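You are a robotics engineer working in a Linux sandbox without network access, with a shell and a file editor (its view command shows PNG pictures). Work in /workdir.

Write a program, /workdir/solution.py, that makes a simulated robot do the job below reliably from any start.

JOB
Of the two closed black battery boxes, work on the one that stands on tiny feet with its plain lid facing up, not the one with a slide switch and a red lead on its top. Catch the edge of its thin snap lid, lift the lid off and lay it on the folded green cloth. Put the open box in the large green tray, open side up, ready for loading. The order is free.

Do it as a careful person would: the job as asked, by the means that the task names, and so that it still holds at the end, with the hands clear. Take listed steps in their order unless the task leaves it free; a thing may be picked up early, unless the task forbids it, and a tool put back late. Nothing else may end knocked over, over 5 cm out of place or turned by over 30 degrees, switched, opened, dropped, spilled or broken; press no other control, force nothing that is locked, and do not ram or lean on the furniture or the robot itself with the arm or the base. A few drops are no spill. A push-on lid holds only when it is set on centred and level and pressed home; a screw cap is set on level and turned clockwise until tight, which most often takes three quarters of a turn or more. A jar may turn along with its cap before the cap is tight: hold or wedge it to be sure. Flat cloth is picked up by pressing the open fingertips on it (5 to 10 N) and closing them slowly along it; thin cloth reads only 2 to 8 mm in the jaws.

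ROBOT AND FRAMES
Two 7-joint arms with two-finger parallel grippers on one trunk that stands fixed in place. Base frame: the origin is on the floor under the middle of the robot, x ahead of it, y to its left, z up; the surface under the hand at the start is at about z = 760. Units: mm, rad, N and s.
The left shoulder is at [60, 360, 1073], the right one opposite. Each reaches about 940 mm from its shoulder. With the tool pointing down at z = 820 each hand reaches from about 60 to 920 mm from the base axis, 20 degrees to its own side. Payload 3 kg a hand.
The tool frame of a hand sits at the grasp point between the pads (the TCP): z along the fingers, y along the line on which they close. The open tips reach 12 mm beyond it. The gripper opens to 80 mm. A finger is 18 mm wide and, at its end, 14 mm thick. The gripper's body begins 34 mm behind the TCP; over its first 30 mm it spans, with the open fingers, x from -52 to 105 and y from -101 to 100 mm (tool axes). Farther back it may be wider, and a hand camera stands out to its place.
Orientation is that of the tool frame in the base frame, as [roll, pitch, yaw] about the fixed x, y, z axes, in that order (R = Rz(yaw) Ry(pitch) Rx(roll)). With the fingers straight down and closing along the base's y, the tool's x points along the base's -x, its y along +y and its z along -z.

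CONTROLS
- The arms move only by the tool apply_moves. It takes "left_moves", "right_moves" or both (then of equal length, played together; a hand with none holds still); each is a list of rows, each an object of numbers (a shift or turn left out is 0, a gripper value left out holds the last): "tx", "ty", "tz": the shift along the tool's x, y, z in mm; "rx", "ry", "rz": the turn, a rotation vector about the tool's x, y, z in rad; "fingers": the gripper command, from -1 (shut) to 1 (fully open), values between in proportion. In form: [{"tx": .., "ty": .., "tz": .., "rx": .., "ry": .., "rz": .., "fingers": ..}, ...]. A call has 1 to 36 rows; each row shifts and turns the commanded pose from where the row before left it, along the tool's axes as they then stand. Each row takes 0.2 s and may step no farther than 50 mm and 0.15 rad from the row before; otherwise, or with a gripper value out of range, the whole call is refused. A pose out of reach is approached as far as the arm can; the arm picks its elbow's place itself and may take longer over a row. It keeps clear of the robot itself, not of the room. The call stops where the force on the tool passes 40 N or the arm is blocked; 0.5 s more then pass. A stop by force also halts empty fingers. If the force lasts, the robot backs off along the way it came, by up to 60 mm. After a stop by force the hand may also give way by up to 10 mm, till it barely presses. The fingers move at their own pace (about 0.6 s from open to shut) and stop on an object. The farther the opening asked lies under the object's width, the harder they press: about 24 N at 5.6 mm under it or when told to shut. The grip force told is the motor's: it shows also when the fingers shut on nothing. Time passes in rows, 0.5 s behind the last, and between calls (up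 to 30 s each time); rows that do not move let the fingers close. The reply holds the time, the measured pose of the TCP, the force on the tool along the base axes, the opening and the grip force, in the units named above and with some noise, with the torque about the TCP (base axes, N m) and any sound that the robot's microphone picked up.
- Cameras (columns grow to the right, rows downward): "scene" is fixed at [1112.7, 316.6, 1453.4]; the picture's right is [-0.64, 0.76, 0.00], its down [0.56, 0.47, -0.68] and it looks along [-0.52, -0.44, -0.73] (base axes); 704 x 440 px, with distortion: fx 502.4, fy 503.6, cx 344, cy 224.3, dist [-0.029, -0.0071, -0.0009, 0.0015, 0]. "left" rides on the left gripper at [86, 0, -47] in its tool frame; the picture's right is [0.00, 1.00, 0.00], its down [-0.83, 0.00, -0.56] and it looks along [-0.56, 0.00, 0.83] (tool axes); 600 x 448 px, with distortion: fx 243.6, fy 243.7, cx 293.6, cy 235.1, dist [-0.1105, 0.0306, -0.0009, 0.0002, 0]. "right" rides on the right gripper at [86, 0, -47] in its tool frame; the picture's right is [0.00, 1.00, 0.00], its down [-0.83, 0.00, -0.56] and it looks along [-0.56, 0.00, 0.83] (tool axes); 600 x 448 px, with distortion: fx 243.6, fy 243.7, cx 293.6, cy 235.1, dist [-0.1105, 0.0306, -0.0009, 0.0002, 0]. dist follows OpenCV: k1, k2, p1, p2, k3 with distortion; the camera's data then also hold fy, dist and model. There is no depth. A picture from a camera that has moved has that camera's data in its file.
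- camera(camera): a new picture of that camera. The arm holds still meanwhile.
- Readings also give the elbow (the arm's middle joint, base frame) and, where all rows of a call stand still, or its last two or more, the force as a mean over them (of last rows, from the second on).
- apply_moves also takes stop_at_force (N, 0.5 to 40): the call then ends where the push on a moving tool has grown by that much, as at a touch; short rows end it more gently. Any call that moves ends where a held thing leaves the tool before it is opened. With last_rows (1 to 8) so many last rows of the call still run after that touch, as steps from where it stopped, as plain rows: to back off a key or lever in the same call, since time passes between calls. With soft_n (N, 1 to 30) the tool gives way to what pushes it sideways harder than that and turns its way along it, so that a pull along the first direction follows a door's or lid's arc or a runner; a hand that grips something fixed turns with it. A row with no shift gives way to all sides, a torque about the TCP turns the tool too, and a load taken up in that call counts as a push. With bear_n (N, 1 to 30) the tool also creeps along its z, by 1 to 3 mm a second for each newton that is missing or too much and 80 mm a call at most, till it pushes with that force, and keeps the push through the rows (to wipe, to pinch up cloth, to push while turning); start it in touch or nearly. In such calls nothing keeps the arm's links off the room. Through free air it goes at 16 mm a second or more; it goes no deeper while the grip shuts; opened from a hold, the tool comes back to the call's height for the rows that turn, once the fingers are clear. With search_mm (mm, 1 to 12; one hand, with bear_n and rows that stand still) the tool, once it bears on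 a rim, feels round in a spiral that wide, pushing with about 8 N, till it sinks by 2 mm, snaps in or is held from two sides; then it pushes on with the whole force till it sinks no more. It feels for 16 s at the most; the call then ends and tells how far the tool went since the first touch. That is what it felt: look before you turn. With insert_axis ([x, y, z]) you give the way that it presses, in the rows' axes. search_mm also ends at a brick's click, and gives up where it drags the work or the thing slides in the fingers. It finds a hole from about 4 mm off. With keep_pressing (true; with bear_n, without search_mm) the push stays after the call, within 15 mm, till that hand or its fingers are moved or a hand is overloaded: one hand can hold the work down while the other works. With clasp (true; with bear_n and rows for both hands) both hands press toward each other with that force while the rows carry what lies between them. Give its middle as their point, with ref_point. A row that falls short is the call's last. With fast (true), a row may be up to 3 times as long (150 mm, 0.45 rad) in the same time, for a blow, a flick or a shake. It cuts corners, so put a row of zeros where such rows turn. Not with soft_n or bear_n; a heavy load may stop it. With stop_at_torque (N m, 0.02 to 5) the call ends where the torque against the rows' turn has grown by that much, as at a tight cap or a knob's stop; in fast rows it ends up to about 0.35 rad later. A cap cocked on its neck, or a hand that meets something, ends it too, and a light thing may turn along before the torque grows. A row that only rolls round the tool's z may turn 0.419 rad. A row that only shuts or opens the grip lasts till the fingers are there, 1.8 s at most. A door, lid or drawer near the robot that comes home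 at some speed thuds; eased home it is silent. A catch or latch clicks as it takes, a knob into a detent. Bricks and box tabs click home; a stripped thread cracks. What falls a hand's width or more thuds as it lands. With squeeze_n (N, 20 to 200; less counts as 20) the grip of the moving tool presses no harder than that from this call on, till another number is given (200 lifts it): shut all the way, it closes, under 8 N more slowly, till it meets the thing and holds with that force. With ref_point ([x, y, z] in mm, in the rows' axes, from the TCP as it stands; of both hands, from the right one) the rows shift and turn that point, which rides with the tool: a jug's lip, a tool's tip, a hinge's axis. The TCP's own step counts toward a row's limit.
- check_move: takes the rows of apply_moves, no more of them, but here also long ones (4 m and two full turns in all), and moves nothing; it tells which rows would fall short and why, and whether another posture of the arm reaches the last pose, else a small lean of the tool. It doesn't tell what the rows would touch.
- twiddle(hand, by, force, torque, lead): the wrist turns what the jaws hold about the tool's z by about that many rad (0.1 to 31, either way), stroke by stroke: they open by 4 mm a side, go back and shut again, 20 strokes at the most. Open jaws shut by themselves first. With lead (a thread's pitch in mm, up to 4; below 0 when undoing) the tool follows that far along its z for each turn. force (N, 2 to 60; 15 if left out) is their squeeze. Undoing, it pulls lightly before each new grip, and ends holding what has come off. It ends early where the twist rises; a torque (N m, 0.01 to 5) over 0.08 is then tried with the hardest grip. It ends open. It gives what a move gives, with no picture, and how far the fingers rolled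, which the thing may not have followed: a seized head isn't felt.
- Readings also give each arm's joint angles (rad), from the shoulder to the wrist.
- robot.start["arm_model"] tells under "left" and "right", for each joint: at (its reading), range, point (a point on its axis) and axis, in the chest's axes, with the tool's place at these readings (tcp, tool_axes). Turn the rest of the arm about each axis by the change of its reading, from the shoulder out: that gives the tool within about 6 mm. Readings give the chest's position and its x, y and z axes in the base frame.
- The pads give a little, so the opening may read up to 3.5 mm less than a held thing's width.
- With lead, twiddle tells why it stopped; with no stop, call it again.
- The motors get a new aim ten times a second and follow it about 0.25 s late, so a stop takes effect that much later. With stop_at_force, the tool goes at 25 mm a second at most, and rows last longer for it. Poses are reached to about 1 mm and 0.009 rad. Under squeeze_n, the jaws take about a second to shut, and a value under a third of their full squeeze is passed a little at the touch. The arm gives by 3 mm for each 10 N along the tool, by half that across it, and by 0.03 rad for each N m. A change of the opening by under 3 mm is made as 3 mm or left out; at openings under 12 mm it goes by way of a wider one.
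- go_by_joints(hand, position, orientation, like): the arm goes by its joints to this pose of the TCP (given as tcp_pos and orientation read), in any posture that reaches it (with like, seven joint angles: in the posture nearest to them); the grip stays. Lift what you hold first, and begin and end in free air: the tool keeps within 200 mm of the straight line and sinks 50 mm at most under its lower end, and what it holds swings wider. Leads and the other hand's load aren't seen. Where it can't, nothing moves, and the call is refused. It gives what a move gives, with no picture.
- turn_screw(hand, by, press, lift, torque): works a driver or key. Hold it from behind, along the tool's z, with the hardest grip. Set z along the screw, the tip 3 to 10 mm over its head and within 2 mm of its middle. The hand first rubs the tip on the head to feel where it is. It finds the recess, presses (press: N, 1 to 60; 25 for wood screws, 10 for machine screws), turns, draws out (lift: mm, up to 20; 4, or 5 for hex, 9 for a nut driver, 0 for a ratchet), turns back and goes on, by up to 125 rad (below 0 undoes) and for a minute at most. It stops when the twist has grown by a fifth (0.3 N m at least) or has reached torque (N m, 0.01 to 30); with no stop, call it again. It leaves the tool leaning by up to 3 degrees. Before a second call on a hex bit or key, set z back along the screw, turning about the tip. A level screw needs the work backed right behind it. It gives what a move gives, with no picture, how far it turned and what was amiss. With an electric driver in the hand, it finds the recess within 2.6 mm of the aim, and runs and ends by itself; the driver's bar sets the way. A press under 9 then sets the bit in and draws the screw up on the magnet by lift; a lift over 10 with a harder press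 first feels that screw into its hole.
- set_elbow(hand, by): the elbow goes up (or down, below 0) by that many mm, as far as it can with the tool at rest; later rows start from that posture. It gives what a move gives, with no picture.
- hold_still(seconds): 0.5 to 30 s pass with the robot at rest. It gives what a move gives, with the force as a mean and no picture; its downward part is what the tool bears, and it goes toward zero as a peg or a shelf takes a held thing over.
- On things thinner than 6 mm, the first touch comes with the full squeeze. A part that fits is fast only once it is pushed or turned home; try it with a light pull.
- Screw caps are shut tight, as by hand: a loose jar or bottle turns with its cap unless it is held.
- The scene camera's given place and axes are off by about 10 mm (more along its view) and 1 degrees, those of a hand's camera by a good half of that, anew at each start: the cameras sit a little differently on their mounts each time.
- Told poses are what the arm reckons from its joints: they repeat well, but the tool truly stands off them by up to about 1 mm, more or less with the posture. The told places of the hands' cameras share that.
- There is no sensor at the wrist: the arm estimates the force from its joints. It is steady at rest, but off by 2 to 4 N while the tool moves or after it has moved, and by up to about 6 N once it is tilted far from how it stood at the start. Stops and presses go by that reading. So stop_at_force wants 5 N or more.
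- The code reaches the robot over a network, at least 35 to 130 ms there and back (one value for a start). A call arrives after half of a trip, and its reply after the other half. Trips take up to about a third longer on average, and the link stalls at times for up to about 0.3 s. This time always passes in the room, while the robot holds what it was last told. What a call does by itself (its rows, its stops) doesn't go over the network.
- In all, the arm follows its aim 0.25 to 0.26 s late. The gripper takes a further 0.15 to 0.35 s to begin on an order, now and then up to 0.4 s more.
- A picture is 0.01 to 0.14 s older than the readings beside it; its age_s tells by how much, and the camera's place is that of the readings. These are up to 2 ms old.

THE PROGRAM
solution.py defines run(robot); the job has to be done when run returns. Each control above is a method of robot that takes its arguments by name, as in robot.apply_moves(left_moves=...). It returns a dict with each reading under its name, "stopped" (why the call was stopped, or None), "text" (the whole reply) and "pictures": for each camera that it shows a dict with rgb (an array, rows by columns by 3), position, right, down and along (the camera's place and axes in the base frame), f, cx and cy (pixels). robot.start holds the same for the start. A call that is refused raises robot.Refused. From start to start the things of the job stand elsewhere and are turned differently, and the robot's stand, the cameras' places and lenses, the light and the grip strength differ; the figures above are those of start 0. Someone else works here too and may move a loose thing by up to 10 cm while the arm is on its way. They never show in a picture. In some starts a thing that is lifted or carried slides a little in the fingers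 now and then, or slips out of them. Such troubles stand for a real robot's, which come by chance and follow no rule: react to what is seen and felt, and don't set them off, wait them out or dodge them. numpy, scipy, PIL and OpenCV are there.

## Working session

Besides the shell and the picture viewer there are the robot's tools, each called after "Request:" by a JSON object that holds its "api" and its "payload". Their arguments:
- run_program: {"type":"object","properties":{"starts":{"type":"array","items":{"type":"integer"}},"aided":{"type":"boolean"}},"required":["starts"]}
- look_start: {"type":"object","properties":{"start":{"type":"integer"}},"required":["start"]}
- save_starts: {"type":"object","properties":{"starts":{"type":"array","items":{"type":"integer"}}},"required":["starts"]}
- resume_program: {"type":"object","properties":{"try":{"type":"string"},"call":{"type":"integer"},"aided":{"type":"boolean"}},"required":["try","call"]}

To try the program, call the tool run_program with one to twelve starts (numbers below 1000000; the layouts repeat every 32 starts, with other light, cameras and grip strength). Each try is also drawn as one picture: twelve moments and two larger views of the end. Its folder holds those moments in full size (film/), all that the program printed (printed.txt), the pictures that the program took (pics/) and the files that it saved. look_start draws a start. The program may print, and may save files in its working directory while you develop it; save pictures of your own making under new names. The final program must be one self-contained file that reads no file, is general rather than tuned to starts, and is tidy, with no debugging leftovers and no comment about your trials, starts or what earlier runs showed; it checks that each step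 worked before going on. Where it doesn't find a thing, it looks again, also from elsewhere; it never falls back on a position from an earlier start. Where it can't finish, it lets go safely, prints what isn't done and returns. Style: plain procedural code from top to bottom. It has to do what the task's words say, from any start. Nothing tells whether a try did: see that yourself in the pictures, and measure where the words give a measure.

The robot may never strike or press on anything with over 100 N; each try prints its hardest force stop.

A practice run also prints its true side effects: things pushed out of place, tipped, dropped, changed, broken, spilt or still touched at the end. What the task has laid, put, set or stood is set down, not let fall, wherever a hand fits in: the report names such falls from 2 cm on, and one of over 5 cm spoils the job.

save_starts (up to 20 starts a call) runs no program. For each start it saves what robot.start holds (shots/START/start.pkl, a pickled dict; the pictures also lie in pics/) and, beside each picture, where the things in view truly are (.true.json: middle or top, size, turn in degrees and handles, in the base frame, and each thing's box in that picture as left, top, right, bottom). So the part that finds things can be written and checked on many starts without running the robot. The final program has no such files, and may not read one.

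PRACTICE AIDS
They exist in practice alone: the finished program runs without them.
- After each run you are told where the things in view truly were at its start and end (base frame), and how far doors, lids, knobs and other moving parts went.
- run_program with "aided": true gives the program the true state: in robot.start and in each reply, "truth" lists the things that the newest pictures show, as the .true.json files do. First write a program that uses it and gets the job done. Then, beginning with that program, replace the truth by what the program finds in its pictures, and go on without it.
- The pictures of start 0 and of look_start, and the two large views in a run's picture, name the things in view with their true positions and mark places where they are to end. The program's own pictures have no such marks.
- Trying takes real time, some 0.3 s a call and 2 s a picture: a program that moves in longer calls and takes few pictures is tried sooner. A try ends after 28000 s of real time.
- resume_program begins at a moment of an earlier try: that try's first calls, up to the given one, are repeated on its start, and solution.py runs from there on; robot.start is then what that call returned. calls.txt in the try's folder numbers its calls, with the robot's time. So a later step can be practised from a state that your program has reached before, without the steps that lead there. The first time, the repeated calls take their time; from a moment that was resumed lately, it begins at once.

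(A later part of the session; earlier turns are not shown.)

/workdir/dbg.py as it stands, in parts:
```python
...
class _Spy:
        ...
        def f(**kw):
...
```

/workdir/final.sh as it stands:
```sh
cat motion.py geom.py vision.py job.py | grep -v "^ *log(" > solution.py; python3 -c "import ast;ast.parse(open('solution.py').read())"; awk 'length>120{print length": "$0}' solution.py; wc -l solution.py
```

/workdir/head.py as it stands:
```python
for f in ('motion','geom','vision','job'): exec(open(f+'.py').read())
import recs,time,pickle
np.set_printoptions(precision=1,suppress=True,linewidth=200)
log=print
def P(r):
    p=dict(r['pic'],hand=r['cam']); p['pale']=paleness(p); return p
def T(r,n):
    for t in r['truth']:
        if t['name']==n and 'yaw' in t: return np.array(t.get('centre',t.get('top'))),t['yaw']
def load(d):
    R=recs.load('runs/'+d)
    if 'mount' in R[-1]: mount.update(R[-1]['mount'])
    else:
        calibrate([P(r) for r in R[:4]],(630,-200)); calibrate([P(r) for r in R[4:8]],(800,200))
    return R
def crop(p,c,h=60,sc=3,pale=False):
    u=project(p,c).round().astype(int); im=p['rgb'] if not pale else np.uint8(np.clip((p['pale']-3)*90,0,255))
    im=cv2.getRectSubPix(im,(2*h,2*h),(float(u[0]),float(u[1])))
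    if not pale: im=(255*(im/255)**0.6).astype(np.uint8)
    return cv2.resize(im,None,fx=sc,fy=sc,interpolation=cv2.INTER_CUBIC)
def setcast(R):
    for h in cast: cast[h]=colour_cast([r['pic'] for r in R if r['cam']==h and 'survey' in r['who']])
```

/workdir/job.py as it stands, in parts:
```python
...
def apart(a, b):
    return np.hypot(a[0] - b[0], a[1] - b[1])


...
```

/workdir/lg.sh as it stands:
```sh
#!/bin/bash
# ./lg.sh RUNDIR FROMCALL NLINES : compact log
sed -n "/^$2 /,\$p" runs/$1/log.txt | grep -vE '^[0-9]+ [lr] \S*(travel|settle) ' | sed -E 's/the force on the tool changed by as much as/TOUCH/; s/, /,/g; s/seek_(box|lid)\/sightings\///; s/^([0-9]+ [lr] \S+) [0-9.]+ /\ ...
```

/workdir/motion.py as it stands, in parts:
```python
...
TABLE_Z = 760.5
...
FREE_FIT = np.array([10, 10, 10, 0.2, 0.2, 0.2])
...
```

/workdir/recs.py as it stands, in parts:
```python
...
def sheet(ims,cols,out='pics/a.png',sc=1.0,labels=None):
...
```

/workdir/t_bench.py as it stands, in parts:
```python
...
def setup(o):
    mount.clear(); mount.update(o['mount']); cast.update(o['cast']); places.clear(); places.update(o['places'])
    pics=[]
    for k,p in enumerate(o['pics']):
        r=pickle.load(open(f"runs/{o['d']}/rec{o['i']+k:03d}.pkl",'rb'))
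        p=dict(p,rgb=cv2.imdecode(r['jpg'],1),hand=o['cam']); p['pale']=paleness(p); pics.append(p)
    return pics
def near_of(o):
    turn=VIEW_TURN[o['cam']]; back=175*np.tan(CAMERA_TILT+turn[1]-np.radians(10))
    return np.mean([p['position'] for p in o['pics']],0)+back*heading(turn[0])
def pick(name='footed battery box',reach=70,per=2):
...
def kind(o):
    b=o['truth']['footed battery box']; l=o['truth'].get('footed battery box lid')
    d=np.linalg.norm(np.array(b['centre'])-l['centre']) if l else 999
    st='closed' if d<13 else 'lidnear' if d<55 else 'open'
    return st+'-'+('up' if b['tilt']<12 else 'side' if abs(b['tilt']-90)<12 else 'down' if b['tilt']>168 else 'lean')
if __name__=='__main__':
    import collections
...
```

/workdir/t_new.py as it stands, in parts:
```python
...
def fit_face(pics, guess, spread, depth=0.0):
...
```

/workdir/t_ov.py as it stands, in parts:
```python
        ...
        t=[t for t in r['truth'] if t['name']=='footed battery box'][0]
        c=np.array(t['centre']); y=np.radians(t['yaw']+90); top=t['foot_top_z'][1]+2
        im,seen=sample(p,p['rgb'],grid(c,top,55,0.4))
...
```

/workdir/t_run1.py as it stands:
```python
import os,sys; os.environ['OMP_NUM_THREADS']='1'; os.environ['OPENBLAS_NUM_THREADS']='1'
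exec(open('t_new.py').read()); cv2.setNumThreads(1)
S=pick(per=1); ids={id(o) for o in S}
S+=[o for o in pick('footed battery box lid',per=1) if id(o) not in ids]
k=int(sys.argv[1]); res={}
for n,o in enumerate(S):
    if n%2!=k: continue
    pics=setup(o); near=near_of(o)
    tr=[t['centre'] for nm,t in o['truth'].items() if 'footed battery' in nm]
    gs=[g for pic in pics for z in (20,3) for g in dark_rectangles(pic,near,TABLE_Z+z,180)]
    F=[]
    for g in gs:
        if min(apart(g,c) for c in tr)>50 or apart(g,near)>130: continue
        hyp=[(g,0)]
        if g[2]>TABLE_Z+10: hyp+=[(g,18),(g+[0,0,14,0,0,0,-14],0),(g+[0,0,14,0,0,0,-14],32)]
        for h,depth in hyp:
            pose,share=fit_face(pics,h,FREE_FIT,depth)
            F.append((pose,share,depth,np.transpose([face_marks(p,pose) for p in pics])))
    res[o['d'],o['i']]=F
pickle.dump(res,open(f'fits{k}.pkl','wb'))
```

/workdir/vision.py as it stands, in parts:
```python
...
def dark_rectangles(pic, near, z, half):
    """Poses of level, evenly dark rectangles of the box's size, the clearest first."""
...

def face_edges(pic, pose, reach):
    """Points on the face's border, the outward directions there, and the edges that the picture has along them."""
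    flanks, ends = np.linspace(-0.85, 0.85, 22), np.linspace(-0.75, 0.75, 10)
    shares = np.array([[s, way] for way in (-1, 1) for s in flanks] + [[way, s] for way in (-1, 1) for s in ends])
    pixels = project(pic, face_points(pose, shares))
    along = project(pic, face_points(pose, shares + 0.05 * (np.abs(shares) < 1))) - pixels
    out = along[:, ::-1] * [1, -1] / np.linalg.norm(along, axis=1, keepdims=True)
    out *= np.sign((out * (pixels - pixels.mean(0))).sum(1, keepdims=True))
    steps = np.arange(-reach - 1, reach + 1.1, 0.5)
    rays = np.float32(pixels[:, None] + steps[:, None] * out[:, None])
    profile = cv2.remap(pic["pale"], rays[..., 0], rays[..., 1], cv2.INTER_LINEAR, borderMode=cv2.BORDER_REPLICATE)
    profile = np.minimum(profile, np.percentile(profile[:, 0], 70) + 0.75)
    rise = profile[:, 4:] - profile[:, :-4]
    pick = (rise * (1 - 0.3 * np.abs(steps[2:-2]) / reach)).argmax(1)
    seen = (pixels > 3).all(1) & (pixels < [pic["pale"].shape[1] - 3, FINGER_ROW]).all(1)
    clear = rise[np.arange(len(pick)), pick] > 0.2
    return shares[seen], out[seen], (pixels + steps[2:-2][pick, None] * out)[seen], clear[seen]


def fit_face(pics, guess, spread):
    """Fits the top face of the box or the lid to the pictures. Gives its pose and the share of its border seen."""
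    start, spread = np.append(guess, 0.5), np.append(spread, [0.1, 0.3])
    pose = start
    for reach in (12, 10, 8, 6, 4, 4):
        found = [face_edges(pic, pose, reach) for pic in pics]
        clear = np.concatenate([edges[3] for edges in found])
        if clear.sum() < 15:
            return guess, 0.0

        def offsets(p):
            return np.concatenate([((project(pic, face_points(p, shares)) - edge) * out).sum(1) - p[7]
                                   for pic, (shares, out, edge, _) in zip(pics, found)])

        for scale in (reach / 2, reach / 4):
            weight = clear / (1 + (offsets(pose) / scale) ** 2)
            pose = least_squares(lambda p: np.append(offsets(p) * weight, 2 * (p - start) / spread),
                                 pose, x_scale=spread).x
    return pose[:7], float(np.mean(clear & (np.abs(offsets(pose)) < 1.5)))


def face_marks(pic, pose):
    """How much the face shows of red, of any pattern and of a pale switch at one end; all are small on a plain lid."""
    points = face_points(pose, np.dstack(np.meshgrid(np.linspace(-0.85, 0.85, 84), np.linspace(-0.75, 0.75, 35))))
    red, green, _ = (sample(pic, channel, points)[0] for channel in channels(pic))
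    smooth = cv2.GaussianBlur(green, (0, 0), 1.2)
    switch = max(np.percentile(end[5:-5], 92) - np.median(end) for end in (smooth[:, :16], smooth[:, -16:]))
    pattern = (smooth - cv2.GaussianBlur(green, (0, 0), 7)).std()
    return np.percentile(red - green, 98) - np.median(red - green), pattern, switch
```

```bash
cd /workdir && python3 t_an.py open-side | sed -n '/== open-side/,/== open-up/p' | tail -12; cat > t_an2.py <<'EOF'
exec(open('t_an.py').read().split("if __name__")[0])
for key in [('068_start4',43),('068_start4',41),('068_start10',54)]:
    c=[o for o in B if o['d']==key[0] and o['i']==key[1]]
    if not c: print('no',key); continue
    o=c[0]; pics=setup(o); near=near_of(o); t=o['truth']['footed battery box']; print(key,t['centre'],t['yaw'],t['tilt'])
    gs=[g for pic in pics for z in (20,3) for g in dark_rectangles(pic,near,TABLE_Z+z,180)]
    gs+=[g+[0,0,14,0,0,0,-14] for g in gs if g[2]>TABLE_Z+10]
    for g in gs:
        if apart(g,t['centre'])<40:
            p,s=fit_face(pics,g,FREE_FIT); print('  ',g[:3],round(np.degrees(g[3])),'->',p[:3],np.degrees(p[3:6]),round(p[6]),round(s,2))
EOF
python3 t_an2.py; python3 - <<'EOF'
import os; os.chdir('/workdir')
exec(open('t_bench.py').read().split("if __name__")[0])
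S=[o for o in pick(per=1) if kind(o)=='open-side']+[o for o in B if o['d']=='068_start4' and o['i']==43]
ims=[];L=[]
for o in S:
    pics=setup(o)
    for p in pics: ims.append(crop(p,o['truth']['footed battery box']['centre'],70,1.5)); L.append(o['d']+' '+str(o['i']))
recs.sheet(ims,8,labels=L)
EOF
```

```text
  sidesolid  n  10 share [36. 49. 71. 79. 80.] xy [2.3 3.2] z [-5.9 -3.6 -2.8] roll [6.5 8.2] w [18. 18. 18.]
     065_start127 14 90 0.61 e 1.2 z-17.7 r -19 w 32 | 0.47 e 2.5 z-19.1 r   0 w 32 | 0.85 e 2.5 z -3.9 r  -9 w 18 | 0.79 e 2.5 z -3.9 r  -6 w 18
     068_start10 29 90 0.64 e 2.3 z-18.2 r   7 w 32 | 0.68 e 9.9 z-14.8 r  45 w 32 | 0.82 e 2.4 z -3.5 r -12 w 18 | 0.77 e 2.4 z -3.0 r  -6 w 18
     068_start14 38 92 0.53 e11.1 z-36.9 r  15 w 32 | 0.37 e 8.2 z -5.9 r  -6 w 32 | 0.78 e 1.9 z -1.9 r   8 w 18 | 0.77 e 3.1 z -5.8 r  -8 w 18
     068_start14 59 90 0.64 e 4.4 z -0.9 r  33 w 32 | 0.80 e 7.8 z  0.3 r  17 w 32 | 0.74 e 2.6 z -3.8 r  -1 w 18 | 0.80 e 2.5 z -4.1 r  -7 w 18
     068_start14 87 90 0.60 e 6.4 z  3.7 r  26 w 32 | 0.44 e 8.6 z -1.5 r  -1 w 32 | 0.63 e 1.0 z -2.4 r  20 w 18 | 0.60 e 1.5 z -4.4 r  -7 w 18
     068_start4 41 90 0.61 e 8.9 z-29.8 r   5 w 32 | 0.49 e 6.3 z -1.4 r  -3 w 32 | 0.75 e 2.2 z -2.8 r   9 w 18 | 0.61 e 1.5 z -2.9 r  -4 w 18
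     057_start124 73 90 0.65 e 6.1 z-38.6 r  32 w 32 | 0.45 e15.6 z-25.5 r  22 w 32 | 0.48 e 1.5 z -9.8 r  -9 w 18 | 0.67 e 4.1 z -2.9 r  -8 w 18
     068_start14 26 91 0.58 e 1.9 z-19.4 r -56 w 32 | 0.46 e 8.7 z -7.0 r  -2 w 32 | 0.71 e 2.3 z -2.3 r   6 w 18 | 0.36 e 1.1 z -3.3 r  -3 w 18
     068_start14 47 92 0.55 e10.7 z-36.4 r  16 w 32 | 0.46 e 9.6 z -2.1 r  -2 w 32 | 0.78 e 2.1 z -2.5 r   5 w 18 | 0.76 e 2.1 z -2.4 r  -9 w 18
     068_start14 70 90 0.58 e 6.5 z  3.3 r  24 w 32 | 0.46 e 8.3 z -1.7 r  -1 w 32 | 0.69 e 0.4 z -7.0 r -35 w 18 | 0.50 e 2.1 z -6.9 r  -6 w 18
== open-up 45
('068_start4', 43) [600.0, -194.0, 778.0] 26.0 90
   [ 600.2 -190.2  780.5] 130 -> [ 599.3 -194.6  790.2] [129.9  -6.5  21.9] 32 0.49
   [ 604.6 -188.4  763.5] 135 -> [ 605.3 -187.6  765.4] [126.9   1.1  10.5] 32 0.59
   [ 600.9 -196.6  780.5] 110 -> [ 601.  -193.8  781.1] [126.5   1.5 -57.9] 32 0.82
   [ 600.2 -190.2  794.5] 130 -> [ 601.6 -192.9  792.7] [127.1  -0.   12.1] 18 0.64
   [ 600.9 -196.6  794.5] 110 -> [ 601.7 -192.8  792.6] [126.9   0.   11.9] 18 0.64
('068_start4', 41) [600.0, -194.0, 778.0] 26.0 90
   [ 600.9 -191.5  780.5] 125 -> [ 595.9 -196.3  797.8] [125.8   2.6  19.8] 32 0.59
   [ 605.  -187.2  763.5] 135 -> [ 607.7 -189.4  765.2] [126.1   2.6   4.6] 32 0.61
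   [ 599.5 -197.5  780.5] 105 -> [ 598. -195.  791.] [121.    8.8  16. ] 32 0.41
   [ 600.9 -191.5  794.5] 125 -> [ 601.7 -192.5  792.2] [125.7   2.1   9.1] 18 0.75
   [ 599.5 -197.5  794.5] 105 -> [ 600.  -193.6  792.9] [119.4   2.7  -1.4] 18 0.42
('068_start10', 54) [612.0, -303.0, 769.0] 144.0 180
   [ 603.8 -314.1  780.5] 45 -> [ 611.8 -304.4  772.7] [55.8 -8.2 -7.6] 32 0.66
   [ 614.4 -307.3  763.5] 40 -> [ 613.3 -303.1  769.2] [ 54.8 -10.8 -10. ] 32 0.69
   [ 627.8 -286.   763.5] 70 -> [ 624.6 -287.   769.5] [ 53.2  11.3 -13.9] 32 0.4
   [ 604.3 -301.4  780.5] 55 -> [ 613.2 -303.3  770.5] [ 55.9  -9.4 -10.1] 32 0.7
   [ 603.8 -314.1  794.5] 45 -> [ 614.  -312.2  778.4] [55.9 -7.2  3.5] 18 0.44
   [ 604.3 -301.4  794.5] 55 -> [ 603.7 -300.9  794.9] [ 44.5  15.1 -11.1] 18 0.4
```

View /workdir/pics/a.png

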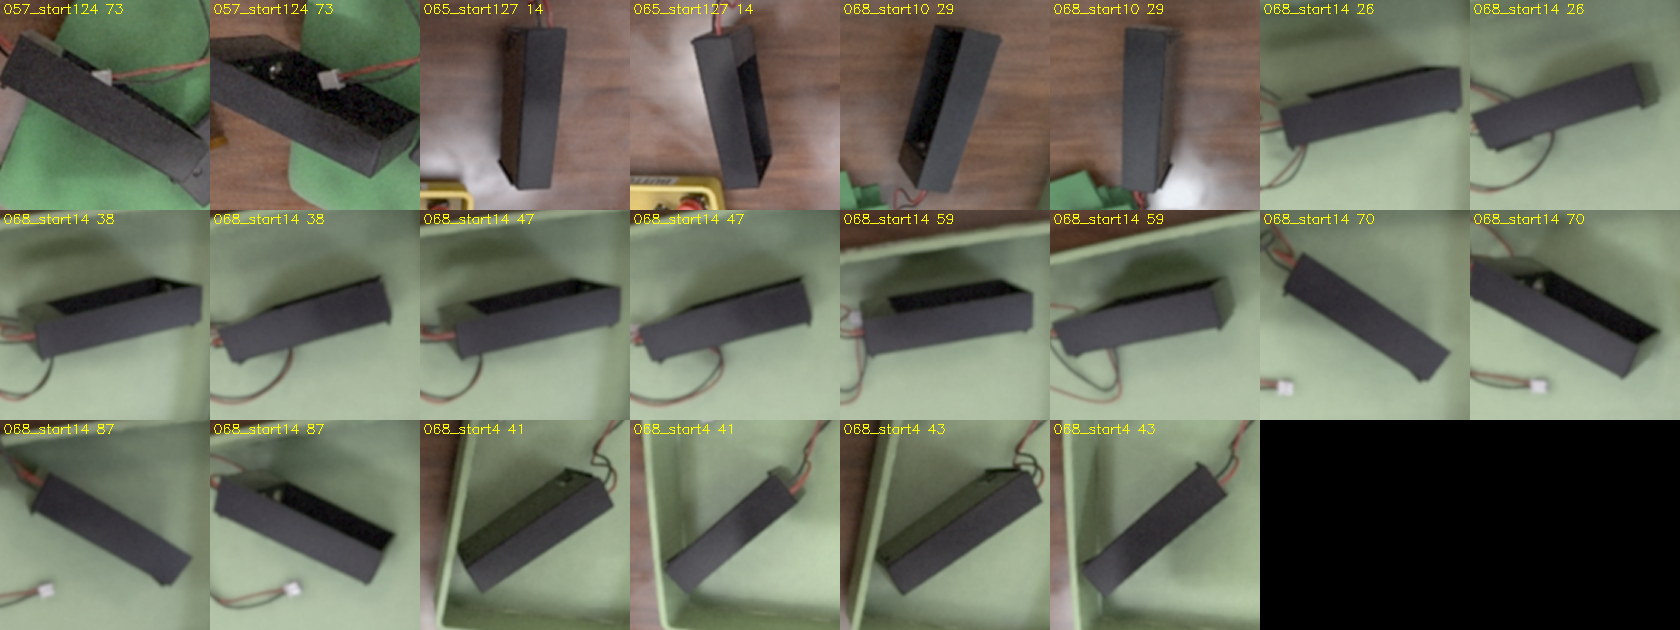

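```bash
cd /workdir && cat > t_new.py <<'EOF'
exec(open('t_bench.py').read().split("if __name__")[0])
src=open('vision.py').read()
a=src.index('def face_edges'); b=src.index('def face_marks')
s=src[a:b].replace('def face_edges(pic, pose, reach)','def face_edges(pic, pose, reach, even)').replace('def fit_face(pics, guess, spread)','def fit_face(pics, guess, spread, even=False)').replace('face_edges(pic, pose, reach) for','face_edges(pic, pose, reach, even) for')
s=s.replace('''    profile = np.minimum(profile, np.percentile(profile[:, 0], 70) + 0.75)
''','''    profile = profile - np.percentile(profile[:, 0], 50 if even else 70)
    profile = np.minimum(np.abs(profile) if even else profile, 0.75)
''')
exec(s)
EOF
sed -e 's/hyp=\[(g,0)\]/hyp=[(g,18)]/; s/hyp+=.*/hyp+=[(g+[0,0,14,0,0,0,-14],32)]/; s/fits{k}/fitsb{k}/' t_run1.py > t_run2.py
cat > t_an.py <<'EOF'
exec(open('t_new.py').read())
F={**pickle.load(open('fits0.pkl','rb')),**pickle.load(open('fits1.pkl','rb'))}
G={**pickle.load(open('fitsb0.pkl','rb')),**pickle.load(open('fitsb1.pkl','rb'))}
F={k:[f for f in F[k] if f[2]==0]+G[k] for k in F}
O={(o['d'],o['i']):o for o in B}
def best(fs,depth,narrow,c):
    q=[f for f in fs if f[2]==depth and (f[0][6]<25)==narrow and apart(f[0],c)<40]
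    return max(q,key=lambda f:f[1]) if q else None
def desc(f,t):
    if f is None: return ' '*27+'-'
    p=f[0]; return f"{f[1]:.2f} e{apart(p,t['centre']):4.1f} z{p[2]-t['foot_top_z'][1]:5.1f} r{np.degrees(p[5]):4.0f}"
if __name__=='__main__':
    import sys,collections
    rows=collections.defaultdict(list)
    for key,fs in F.items():
        o=O[key]; t=o['truth'].get('footed battery box')
        if t and apart(near_of(o),t['centre'])<70: rows[kind(o)].append((key,[best(fs,d,n,t['centre']) for d,n in ((0,False),(18,False),(0,True),(32,True))],t))
        t=o['truth'].get('footed battery box lid'); b=o['truth'].get('footed battery box')
        if t and apart(near_of(o),t['centre'])<70 and (not b or np.linalg.norm(np.subtract(b['centre'],t['centre']))>13): rows['lid' if not b or apart(b['centre'],t['centre'])>55 else 'lidonbox'].append((key,[best(fs,d,n,t['centre']) for d,n in ((0,False),(18,False),(0,True),(32,True))],t))
    for k,v in sorted(rows.items()):
        print('==',k,len(v))
        for j,nm in enumerate(('face','even','sideface','sideeven')):
            a=np.array([[r[1][j][1],apart(r[1][j][0],r[2]['centre']),r[1][j][0][2]-r[2]['foot_top_z'][1],abs(np.degrees(r[1][j][0][5])),r[1][j][0][6]] for r in v if r[1][j] is not None]).reshape(-1,5)
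            if len(a) and len(v)>12: print(f'  {nm:10s} n{len(a):4d} share',np.round(np.percentile(a[:,0],[0,10,50,90,100])*100),'xy',np.percentile(a[:,1],[50,90]),'z',np.percentile(a[:,2],[10,50,90]),'roll',np.percentile(a[:,3],[50,90]))
        if k in sys.argv[1:]:
            for key,fs,t in v: print('    ',key[0],key[1],t['tilt'],' | '.join(desc(f,t) for f in fs))
EOF
(time python3 t_run2.py 0) 2>&1 | tail -4 & (python3 t_run2.py 1) 2>&1 | tail -4; wait; python3 t_an.py open-side lidonbox closed-lean open-lean
```

```text
real	4m27.898s
user	4m21.641s
sys	0m3.639s
== closed-lean 3
     044_start40 80 66 0.70 e 1.2 z-15.4 r -30 | 0.62 e 4.5 z-28.7 r -46 | 0.83 e 5.3 z -4.4 r  17 | 0.84 e 5.4 z -2.7 r  25
     053_start108 29 24 0.83 e 4.1 z-16.1 r  -1 | 0.65 e 3.6 z-15.8 r  -2 | 0.52 e 7.4 z-15.3 r   1 | 0.48 e 6.8 z-13.0 r   6
     053_start108 25 18 0.91 e 3.8 z-11.8 r  -2 | 0.62 e 1.7 z-14.8 r  -9 | 0.30 e 5.4 z -8.1 r  -8 | 0.48 e 7.5 z-11.2 r  -3
== closed-side 40
  face       n  40 share [58. 59. 66. 81. 83.] xy [3.5 4.4] z [-15.7 -12.4 -11.8] roll [41.9 50. ]
  even       n  40 share [52. 55. 58. 65. 80.] xy [2.6 6.7] z [-19.5 -18.7  -8. ] roll [10.6 35.1]
  sideface   n  40 share [95. 96. 98. 99. 99.] xy [1.2 2.2] z [-3.4 -2.7 -1.9] roll [2.3 4.6]
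  sideeven   n  40 share [73. 78. 96. 98. 99.] xy [1.2 1.8] z [-3.7 -3.2 -1.1] roll [5.6 8.4]
== closed-up 153
  face       n 153 share [ 88.  95.  99. 100. 100.] xy [1.1 1.8] z [-1.7 -0.5  0.8] roll [0.6 3. ]
  even       n 153 share [ 70.  80.  91. 100. 100.] xy [1.2 1.9] z [-1.6 -0.3  1.1] roll [2.1 5.6]
  sideface   n 153 share [38. 43. 48. 66. 67.] xy [3.9 7.2] z [ 1.4 15.8 17.9] roll [1.2 3.9]
  sideeven   n 153 share [38. 41. 48. 65. 66.] xy [4.1 7.5] z [ 1.2 16.1 18.2] roll [1.2 3.4]
== lid 95
  face       n  95 share [ 82.  93. 100. 100. 100.] xy [0.9 1.5] z [-2.5 -1.5 -0.7] roll [1.2 5.7]
  even       n  95 share [ 82.  90.  96. 100. 100.] xy [0.9 1.5] z [-3.  -1.5  0. ] roll [3.2 7.6]
  sideface   n  95 share [29. 40. 48. 66. 67.] xy [4.6 8.5] z [-1.7 14.3 18.3] roll [1.2 4.7]
  sideeven   n  95 share [31. 39. 48. 66. 70.] xy [5.4 8.7] z [-1.9 14.3 19. ] roll [1.1 5.1]
== lidnear-lean 2
== lidnear-up 12
== lidonbox 13
  face       n  13 share [ 46.  49.  62.  96. 100.] xy [ 1.9 24.7] z [-4.6 -1.9 -0.7] roll [1.2 6.6]
  even       n  13 share [ 45.  52.  84.  92. 100.] xy [1.3 3.7] z [-2.2 -1.5  1.6] roll [ 2.  13.4]
  sideface   n  13 share [25. 31. 45. 62. 68.] xy [ 8.9 19.7] z [ 3.3 14.4 30.8] roll [ 3.6 11.9]
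  sideeven   n  13 share [20. 31. 43. 50. 54.] xy [12.4 29.9] z [ 0.7 11.5 30.4] roll [ 2.1 10.2]
     048_start98 14 4 0.55 e25.9 z -7.0 r -10 | 0.91 e 1.6 z -2.3 r   4 | 0.45 e16.9 z  3.4 r  -2 | 0.38 e13.7 z 11.5 r  -2
     048_start98 143 176 0.78 e 1.1 z -1.6 r  -7 | 0.76 e 1.5 z -1.4 r  -1 | 0.54 e 1.9 z  9.1 r  -6 | 0.54 e 1.8 z  9.5 r  -7
     058_start11 22 0 0.97 e 0.7 z -0.7 r   1 | 0.92 e 0.7 z -0.6 r   2 | 0.47 e 8.9 z 21.5 r   0 | 0.47 e 9.3 z 22.2 r   1
     058_start20 69 0 0.48 e 1.9 z -3.1 r   1 | 0.50 e 1.3 z -1.9 r   2 | 0.34 e17.9 z 35.4 r   5 | 0.43 e 6.4 z 16.5 r   9
     058_start20 88 0 1.00 e 0.7 z -1.9 r  -1 | 1.00 e 0.7 z -2.2 r  -2 | 0.48 e 6.9 z 15.0 r  14 | 0.48 e 7.8 z 16.3 r  14
     048_start98 11 3 0.62 e 1.9 z -3.5 r  -6 | 0.89 e 2.1 z -1.9 r  -2 | 0.43 e 3.9 z  3.2 r   3 | 0.43 e16.6 z  7.5 r  -6
     048_start98 39 0 0.60 e17.1 z -0.7 r  -0 | 0.73 e 1.3 z  0.3 r   1 | 0.43 e13.3 z 17.3 r   0 | 0.37 e 5.4 z  4.1 r   0
     057_start124 22 18 0.88 e39.5 z -4.9 r   1 | 0.92 e 1.0 z-11.1 r  14 | 0.68 e 6.0 z-13.0 r  13 | 0.42 e37.7 z -4.5 r   0
     058_start20 77 0 0.46 e19.7 z 14.4 r  -6 | 0.45 e19.4 z 15.4 r  -5 | 0.30 e 7.6 z 31.4 r  -4 | 0.30 e12.4 z 29.1 r -10
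     059_start20 18 0 0.93 e 0.7 z -1.7 r  -1 | 0.91 e 0.6 z -1.9 r  -2 | 0.37 e 6.3 z 14.4 r  -4 | 0.35 e 7.0 z 37.7 r  -0
     048_start98 102 3 0.58 e 1.3 z -1.3 r  -0 | 0.84 e 1.7 z -1.5 r  -0 | 0.25 e16.8 z  9.9 r  -4 | 0.20 e18.4 z  7.6 r  -2
     058_start20 22 0 0.90 e 0.8 z -3.4 r   5 | 0.79 e 1.1 z  1.7 r -14 | 0.64 e32.9 z 28.3 r  -2 | 0.50 e32.8 z 30.8 r  -1
     068_start7 25 179 0.53 e11.8 z -2.6 r   1 | 0.59 e 4.1 z  1.1 r -12 | 0.50 e20.1 z 11.0 r  -0 | 0.47 e13.8 z -0.2 r   3
== open-down 26
  face       n  26 share [ 66.  80.  96. 100. 100.] xy [1.1 1.5] z [-5.3 -4.  -3.5] roll [3.2 6.6]
  even       n  26 share [76. 78. 84. 97. 99.] xy [0.8 1.2] z [-4.3 -3.4 -2.7] roll [4.3 6. ]
  sideface   n  26 share [38. 42. 50. 61. 65.] xy [5.2 8.9] z [-3.8 11.7 15.7] roll [1.  3.2]
  sideeven   n  26 share [39. 43. 50. 61. 65.] xy [6.4 8.4] z [-3.1  6.8 15.3] roll [2.5 5.7]
== open-lean 3
     058_start20 58 163 1.00 e 1.9 z-14.5 r -13 | 0.89 e 2.4 z-14.1 r -14 | 0.66 e 6.2 z-12.9 r  -3 | 0.66 e 5.8 z-12.2 r  -3
     059_start20 25 34 0.47 e 2.4 z-26.5 r  -2 | 0.55 e 3.1 z-25.2 r   0 | 0.32 e 3.5 z-19.8 r  -4 | 0.21 e 3.5 z-13.5 r  -7
     065_start127 37 107 0.62 e 1.4 z-15.7 r  36 | 0.62 e 3.6 z-10.3 r  38 | 0.69 e 6.4 z -4.3 r   8 | 0.66 e 6.4 z -4.5 r   8
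== open-side 10
     065_start127 14 90 0.61 e 1.2 z-17.7 r -19 | 0.60 e 0.8 z-18.0 r  19 | 0.85 e 2.5 z -3.9 r  -9 | 0.79 e 0.9 z -3.8 r  14
     068_start10 29 90 0.64 e 2.3 z-18.2 r   7 | 0.65 e 1.9 z-18.5 r   6 | 0.82 e 2.4 z -3.5 r -12 | 0.81 e 1.6 z -2.1 r  15
     068_start14 38 92 0.53 e11.1 z-36.9 r  15 | 0.49 e 8.5 z-36.1 r  13 | 0.78 e 1.9 z -1.9 r   8 | 0.84 e 1.7 z -1.6 r  14
     068_start14 59 90 0.64 e 4.4 z -0.9 r  33 | 0.62 e 5.0 z -1.1 r  31 | 0.74 e 2.6 z -3.8 r  -1 | 0.91 e 1.0 z -3.8 r  20
     068_start14 87 90 0.60 e 6.4 z  3.7 r  26 | 0.58 e 6.5 z  2.7 r  24 | 0.63 e 1.0 z -2.4 r  20 | 0.67 e 1.0 z -2.5 r  16
     068_start4 41 90 0.61 e 8.9 z-29.8 r   5 | 0.59 e 5.1 z  3.8 r  21 | 0.75 e 2.2 z -2.8 r   9 | 0.66 e 1.5 z -2.4 r   5
     057_start124 73 90 0.65 e 6.1 z-38.6 r  32 | 0.57 e 5.3 z-36.3 r  32 | 0.48 e 1.5 z -9.8 r  -9 | 0.67 e 0.8 z -0.9 r   9
     068_start14 26 91 0.58 e 1.9 z-19.4 r -56 | 0.57 e 2.0 z-19.1 r -57 | 0.71 e 2.3 z -2.3 r   6 | 0.68 e 1.6 z -8.0 r -27
     068_start14 47 92 0.55 e10.7 z-36.4 r  16 | 0.49 e 8.5 z-35.7 r  14 | 0.78 e 2.1 z -2.5 r   5 | 0.77 e 1.6 z -2.2 r  15
     068_start14 70 90 0.58 e 6.5 z  3.3 r  24 | 0.57 e 6.2 z  1.6 r  22 | 0.69 e 0.4 z -7.0 r -35 | 0.66 e 0.7 z -3.0 r  15
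== open-up 45
  face       n  45 share [73. 83. 92. 97. 99.] xy [0.8 1.8] z [-2.2 -1.  -0. ] roll [2.  4.4]
  even       n  45 share [62. 68. 75. 87. 91.] xy [1.  2.4] z [-2.  -0.2  0.8] roll [2.  8.9]
  sideface   n  45 share [45. 55. 63. 75. 81.] xy [4.1 6.5] z [-0.4 13.5 16.3] roll [ 4.7 12.5]
  sideeven   n  45 share [36. 49. 56. 72. 82.] xy [4. 7.] z [ 1.6 15.9 18.7] roll [ 3.5 10.5]
```

```bash
cd /workdir
cat > t_run3.py <<'EOF'
import os,sys; os.environ['OMP_NUM_THREADS']='1'; os.environ['OPENBLAS_NUM_THREADS']='1'
exec(open('t_new.py').read()); cv2.setNumThreads(1)
S=pick(per=1); ids={id(o) for o in S}
S=[o for n,o in enumerate(S) if kind(o) not in ('closed-up','closed-side','open-down') or n%3==0]
L=[o for o in pick('footed battery box lid',per=1) if id(o) not in ids]; ids|={id(o) for o in L}
S+=L[::3]
seen=set()
for o in B:
    key=(o['d'].split('_')[1],*np.round(near_of(o)[:2]/15))
    if 'sightings' in o['who'] and key not in seen and not any(o is s for s in S): seen.add(key); S.append(o)
k=int(sys.argv[1]); res={}; print(len(S),flush=True)
for n,o in enumerate(S):
    if n%2!=k: continue
    pics=setup(o); near=near_of(o)
    gs=[g for pic in pics for z in (20,3) for g in dark_rectangles(pic,near,TABLE_Z+z,180)]
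    gs+=[g+[0,0,14,0,0,0,-14] for g in gs if g[2]>TABLE_Z+10]
    F=[]
    for g in gs:
        for even in (False,True):
            pose,share=fit_face(pics,g,FREE_FIT,even)
            if share>0.44: F.append((pose,share,even,np.transpose([face_marks(p,pose) for p in pics])))
    res[o['d'],o['i']]=F
pickle.dump(res,open(f'fitsc{k}.pkl','wb'))
EOF
(time python3 t_run3.py 0) 2>&1 | tail -5 & (python3 t_run3.py 1) 2>&1 | tail -4; wait
```

```text
Still running in the background as job /tmp/bash_jobs.1000/5cd8e78e818f (pid 13399).
```

```bash
cd /workdir && ./lg.sh 068_start14 60 400 | grep -vE "inspect \(|view \(|sightings \(" | cut -c1-135 | head -120
```

```text
60 r lift_lid/lift_lid (box[612,-102,771],177,0) (lid[612,-102,782],178,0)
61 r lift_lid/lift_lid [612.9,-104.6,795.5] [-3.141,-0.002,-1.618] [-1.7,1.3,-1.4] g 32.0 29.9 
62 r lift_lid/lift_lid [612.9,-104.0,830.7] [3.135,-0.004,-1.625] [0.2,-0.3,-0.3] g 32.0 29.4 
63 r lift_lid/lift_lid (box[612,-103,771],177,0) (lid[612,-102,819],177,1)
 lift 52 43 32.0
64 r lay_lid/lay_lid/carry [658.3,-407.8,828.5] [3.133,0.002,-1.623] [-0.4,0.1,0.7] g 32.0 30.0 
65 r lay_lid/lay_lid/carry (box[612,-103,771],177,0) (lid[658,-406,817],177,1)
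66 r lay_lid/lay_lid/set_down/lower [658.5,-408.0,802.4] [3.134,0.002,-1.623] [-0.2,0.0,1.2] g 32.0 30.3 
67 r lay_lid/lay_lid/set_down/lower [658.3,-408.2,793.4] [3.134,0.002,-1.623] [0.5,0.4,0.8] g 32.0 30.1 TOUCH 
68 r lay_lid/lay_lid/set_down/let_go/fingers [658.3,-408.3,793.4] [3.134,0.002,-1.623] [0.6,0.2,0.6] g 41.8 0.0 
69 r lay_lid/lay_lid/set_down/let_go/rise [658.2,-407.9,835.2] [3.134,0.002,-1.623] [-0.8,0.6,-0.4] g 41.8 0.1 
 thing hollow [ 612.6 -104.1 778.7] [86.5 -0.2 -0.3] 0.96 0.1 0.247 0.38
75 r lay_lid/toss/grip_box/hover (box[612,-103,771],177,0)
 hover [ 612.4 -104.2 778.7] [86.2 -0.2 -0.3] 1.0
76 r lay_lid/toss/grip_box [613.6,-84.1,810.3] [3.14,-0.004,-1.635] [-0.1,0.5,-1.0] g 41.8 0.0 
77 r lay_lid/toss/grip_box [614.2,-84.5,779.4] [-3.135,0.0,-1.635] [-0.5,1.5,0.3] g 41.8 0.0 
78 r lay_lid/toss/grip_box/fingers [614.2,-84.5,779.5] [-3.135,0.0,-1.635] [-0.5,1.6,0.3] g 32.5 30.1 
79 r lay_lid/toss [613.6,-84.5,875.4] [-3.135,0.0,-1.637] [-0.3,1.6,-0.6] g 32.5 30.1 
80 r lay_lid/toss [583.1,-99.9,875.4] [2.354,0.004,-1.634] [0.8,1.7,-0.6] g 32.5 29.7 
81 r lay_lid/toss/fingers [583.2,-99.9,875.5] [2.354,0.004,-1.634] [0.9,1.5,-0.4] g 79.7 0.0 
82 r lay_lid/toss [583.1,-98.5,924.8] [-3.141,-0.004,-1.634] [-0.4,0.5,-1.4] g 79.7 0.1 
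RES tossed [(box[589.0,-121.0,780.0],-39.0,91)]
 thing side [ 586.9 -122.4 794.7] [104.4 0.9 1.4] 0.77 0.03 0.084 0.13
 thing plain [ 658.1 -407.8 780.4] [87.6 -0.9 -3.6] 1.0 0.03 0.058 0.1
102 r move_box/grip_box/hover (box[589,-121,780],-39,91) (lid[658,-406,781],177,0)
 hover [ 587.2 -122.4 794.7] [105. 0.9 1.4] 0.64
103 r move_box/grip_box [592.2,-142.6,825.1] [3.138,0.0,1.829] [1.1,0.7,-0.5] g 28.6 0.0 
104 r move_box/grip_box [592.1,-141.7,795.9] [-3.14,0.002,1.834] [-0.5,1.1,-0.9] g 28.6 0.1 
105 r move_box/grip_box/fingers [592.0,-141.7,795.9] [-3.14,0.002,1.834] [-0.6,1.0,-0.8] g 15.0 30.5 
106 r move_box/hoist (box[587,-121,780],-34,91) (lid[658,-406,781],177,0)
107 r move_box/hoist [592.1,-141.6,830.4] [-3.138,-0.016,1.836] [-0.9,1.0,0.1] g 15.0 30.3 
108 r move_box/hoist (box[587,-121,815],17,91) (lid[658,-406,781],177,0)
 width 65 True
109 r move_box/set_down/lower [592.5,-141.4,805.2] [-3.138,-0.016,1.836] [0.5,0.4,-0.7] g 15.0 30.1 
110 r move_box/set_down/lower [592.3,-141.6,795.8] [-3.138,-0.016,1.836] [0.5,0.2,2.3] g 15.0 30.0 TOUCH 
111 r move_box/set_down/let_go/fingers [592.2,-141.5,795.8] [-3.138,-0.016,1.836] [0.6,0.1,0.4] g 25.0 0.0 
112 r move_box/set_down/let_go/rise [591.8,-141.4,835.4] [-3.138,-0.016,1.836] [0.9,0.0,-1.6] g 25.0 0.0 
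 thing side [ 585.6 -122.2 795. ] [105.1 0.3 7.9] 0.78 0.04 0.034 0.11
 thing plain [ 658. -408. 780.7] [87.6 -1. -3.6] 1.0 0.03 0.058 0.17
126 r move_box/grip_box/hover (box[587,-121,780],-10,92) (lid[658,-406,781],177,0)
 hover [ 585.6 -122.7 795. ] [105. 0.3 7.9] 0.64
127 r move_box/grip_box [589.4,-142.1,825.8] [3.142,0.002,1.831] [0.9,0.3,-1.1] g 30.9 0.0 
128 r move_box/grip_box [590.4,-142.4,796.3] [3.142,0.002,1.831] [-0.2,-0.2,0.5] g 30.9 0.1 
129 r move_box/grip_box/fingers [590.4,-142.5,796.3] [3.142,0.002,1.831] [-0.2,-0.2,0.5] g 15.0 29.7 
130 r move_box/hoist (box[585,-121,781],-134,90) (lid[658,-406,781],177,0)
131 r move_box/hoist [590.1,-143.0,831.5] [3.14,-0.007,1.831] [-0.7,0.1,-0.1] g 15.0 29.6 
132 r move_box/hoist (box[585,-122,816],126,90) (lid[658,-406,781],177,0)
 width 65 True
133 r move_box/set_down/lower [589.7,-142.6,803.5] [3.14,-0.007,1.831] [-0.2,1.1,-1.6] g 15.0 30.0 
134 r move_box/set_down/lower [590.7,-142.5,796.0] [3.14,-0.007,1.831] [-0.1,0.5,1.2] g 15.0 30.0 TOUCH 
135 r move_box/set_down/let_go/fingers [590.3,-142.6,795.0] [3.14,-0.007,1.831] [0.0,0.1,-0.8] g 25.0 0.1 
136 r move_box/set_down/let_go/rise [590.3,-142.7,835.3] [3.14,-0.007,1.831] [0.1,-0.1,-0.4] g 25.0 0.1 
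 thing side [ 583.7 -124.5 794.7] [104. 0.7 5.8] 0.78 0.03 0.047 0.11
 thing plain [ 657.9 -408. 780.7] [87.5 -1. -2.8] 1.0 0.03 0.056 0.2
156 r move_box/grip_box/hover (box[585,-123,780],-6,92)
 hover [ 583. -124.8 794.8] [103. 0.7 5.8] 0.62
157 r move_box/grip_box [578.2,-106.4,825.5] [-3.138,0.002,-1.333] [-0.1,0.7,0.9] g 29.9 0.0 
158 r move_box/grip_box [576.5,-105.7,796.0] [-3.138,0.0,-1.351] [-0.7,0.3,-0.1] g 29.9 0.1 
159 r move_box/grip_box/fingers [576.6,-105.8,796.1] [-3.138,0.002,-1.351] [-0.6,0.0,-1.2] g 14.6 30.3 
160 r move_box/hoist (box[581,-124,780],-65,90)
161 r move_box/hoist [576.7,-105.9,831.1] [3.138,0.008,-1.351] [-0.8,-0.6,-1.3] g 14.6 29.3 
162 r move_box/hoist (box[581,-124,815],176,90)
 width 65 True
163 r move_box/set_down/lower [576.8,-105.0,804.6] [3.138,0.008,-1.351] [-0.5,0.8,-0.8] g 14.6 30.0 
164 r move_box/set_down/lower [577.1,-105.3,795.1] [3.138,0.006,-1.351] [-0.3,-0.8,-1.6] g 14.6 29.6 TOUCH 
165 r move_box/set_down/let_go/fingers [577.1,-105.3,795.1] [3.138,0.006,-1.351] [-0.1,-0.7,-2.0] g 24.7 0.2 
166 r move_box/set_down/let_go/rise [576.4,-105.5,835.4] [3.138,0.006,-1.351] [-0.3,0.3,-0.6] g 24.7 0.2 
 thing side [ 575.8 -129.3 795.1] [99.3 3.9 -0.8] 0.74 0.03 0.152 0.13
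 thing plain [ 658. -407.9 780.7] [87.5 -0.9 -3.3] 1.0 0.03 0.057 0.13
180 r move_box/grip_box/hover (box[578,-128,781],-79,90)
 hover [ 575.4 -129.1 795.2] [98.9 3.9 -0.8] 0.61
181 r move_box/grip_box [572.0,-109.9,826.8] [3.138,0.005,-1.416] [-0.5,0.0,0.1] g 28.6 0.1 
182 r move_box/grip_box [573.7,-110.4,800.7] [-3.138,-0.001,-1.417] [0.0,0.8,1.1] g 28.6 0.1 TOUCH 
183 r move_box/grip_box/fingers [573.7,-110.4,800.6] [-3.138,-0.001,-1.417] [-0.3,0.5,-0.4] g 14.5 29.7 
184 r move_box/hoist (box[577,-129,781],-92,89)
185 r move_box/hoist [573.3,-110.8,835.0] [-3.14,0.066,-1.419] [0.3,0.4,-1.2] g 14.5 30.0 
186 r move_box/hoist (box[576,-128,814],130,89)
 width 62 True
187 r move_box/hoist [573.7,-110.3,930.2] [-3.14,0.066,-1.419] [0.0,0.4,0.1] g 14.5 29.7 
188 r move_box/hoist (box[577,-128,910],130,89)
 width 62 True
189 r move_box/stand_in_tray/carry [650.7,-162.8,931.0] [3.14,0.07,-1.658] [-1.0,-0.1,-0.1] g 14.5 30.3 
190 r move_box/stand_in_tray/carry (box[649,-180,910],119,89) (lid[658,-406,781],177,0)
191 r move_box/stand_in_tray [651.1,-161.8,835.6] [3.14,0.07,-1.658] [-0.6,0.2,0.3] g 14.5 30.1 
192 r move_box/stand_in_tray [619.9,-82.6,802.5] [3.14,0.071,-1.658] [-1.3,-0.7,-1.5] g 14.5 29.2 
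193 r move_box/set_down/lower [620.0,-82.3,804.0] [3.14,0.071,-1.658] [-1.1,-0.4,-1.1] g 14.5 30.3 
194 r move_box/set_down/lower [620.1,-82.6,800.9] [3.14,0.07,-1.658] [-0.3,-0.2,0.5] g 14.5 29.5 TOUCH 
195 r move_box/set_down/lower [620.3,-82.3,800.3] [3.142,0.065,-1.66] [-0.7,-0.7,-0.9] g 14.5 30.0 TOUCH 
196 r move_box/set_down/let_go/fingers [619.8,-82.4,800.4] [3.137,0.072,-1.66] [-0.4,-0.2,-0.4] g 24.5 0.0 
197 r move_box/set_down/let_go/rise [619.0,-82.4,835.5] [3.138,0.072,-1.662] [-0.6,0.7,-0.8] g 24.5 0.1 
 thing hollow [ 594.4 -110.3 800. ] [59. -0.6 24.6] 0.6 0.09 0.186 0.55
 thing plain [ 657.9 -407.9 780.6] [87.6 -1.2 -3.7] 1.0 0.03 0.056 0.21
217 r move_box/grip_box/hover (box[601,-112,779],85,90)
 hover [ 594.3 -109.7 800. ] [59.3 -0.6 24.6] 0.42
 thing plain [ 600.1 -113.2 779.9] [ 58.4 1.6 -62.3] 0.73 0.05 0.048 0.3
 thing plain [ 657.9 -407.9 780.6] [87.5 -1.4 -3.4] 1.0 0.03 0.053 0.19
231 r move_box/grip_box/hover (box[601,-112,779],85,90)
 hover [ 594.5 -109.5 800. ] [59.1 -0.6 24.6] 0.45
232 r move_box/grip_box [601.1,-90.2,832.3] [-3.14,0.0,-2.11] [-0.5,0.7,0.0] g 50.5 0.1 
233 r move_box/grip_box [601.5,-91.2,801.2] [-3.14,0.0,-2.11] [-0.1,0.4,0.9] g 50.5 0.0 
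234 r move_box/grip_box/fingers [601.5,-91.8,801.8] [3.133,-0.002,-2.11] [-1.0,0.6,2.8] g 15.0 30.4 
235 r move_box/grip_box/fingers [601.6,-91.8,800.9] [3.133,-0.002,-2.11] [-0.8,1.2,0.5] g 51.0 0.0 
236 r move_box/grip_box/rise [601.1,-91.8,836.1] [3.133,-0.002,-2.11] [0.7,0.0,-0.5] g 51.0 0.1 
 thing hollow [ 581. -116.7 799.9] [62.3 -0.8 26.5] 0.6 0.09 0.192 0.74
 thing plain [ 658. -407.8 780.6] [87.6 -1. -3.8] 1.0 0.03 0.057 0.2
250 r move_box/grip_box/hover (box[587,-119,779],84,90)
 hover [ 580.1 -116.8 799.9] [62.4 -0.8 26.5] 0.44
 thing side [ 585.7 -119.2 794.3] [62.6 -0.6 7. ] 0.76 0.03 0.039 0.14
 thing underside [ 658. -407.6 780.6] [87.4 -0.8 -3.8] 1.0 0.03 0.057 0.23
264 r move_box/grip_box/hover (box[587,-119,779],84,90)
 hover [ 585.4 -118.6 794.3] [62. -0.7 7. ] 0.61
265 r move_box/grip_box [593.7,-100.6,825.1] [3.14,0.004,-2.059] [-0.7,1.3,-0.9] g 29.9 0.0 
266 r move_box/grip_box [593.5,-100.8,795.3] [-3.136,-0.004,-2.059] [-0.8,1.1,0.1] g 29.9 0.0 
267 r move_box/grip_box/fingers [593.6,-100.8,795.4] [-3.136,-0.004,-2.059] [-0.8,1.1,0.3] g 14.5 30.3 
268 r move_box/hoist (box[584,-118,779],151,89)
269 r move_box/hoist [593.6,-100.6,831.0] [-3.142,-0.01,-2.06] [-0.1,1.2,-0.4] g 14.5 30.0 
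270 r move_box/hoist (box[584,-118,815],177,89)
 width 65 True
271 r move_box/hoist [593.7,-100.7,929.9] [-3.142,-0.009,-2.06] [-0.7,-0.2,-0.4] g 14.5 30.1 
272 r move_box/hoist (box[584,-118,914],171,89)
```

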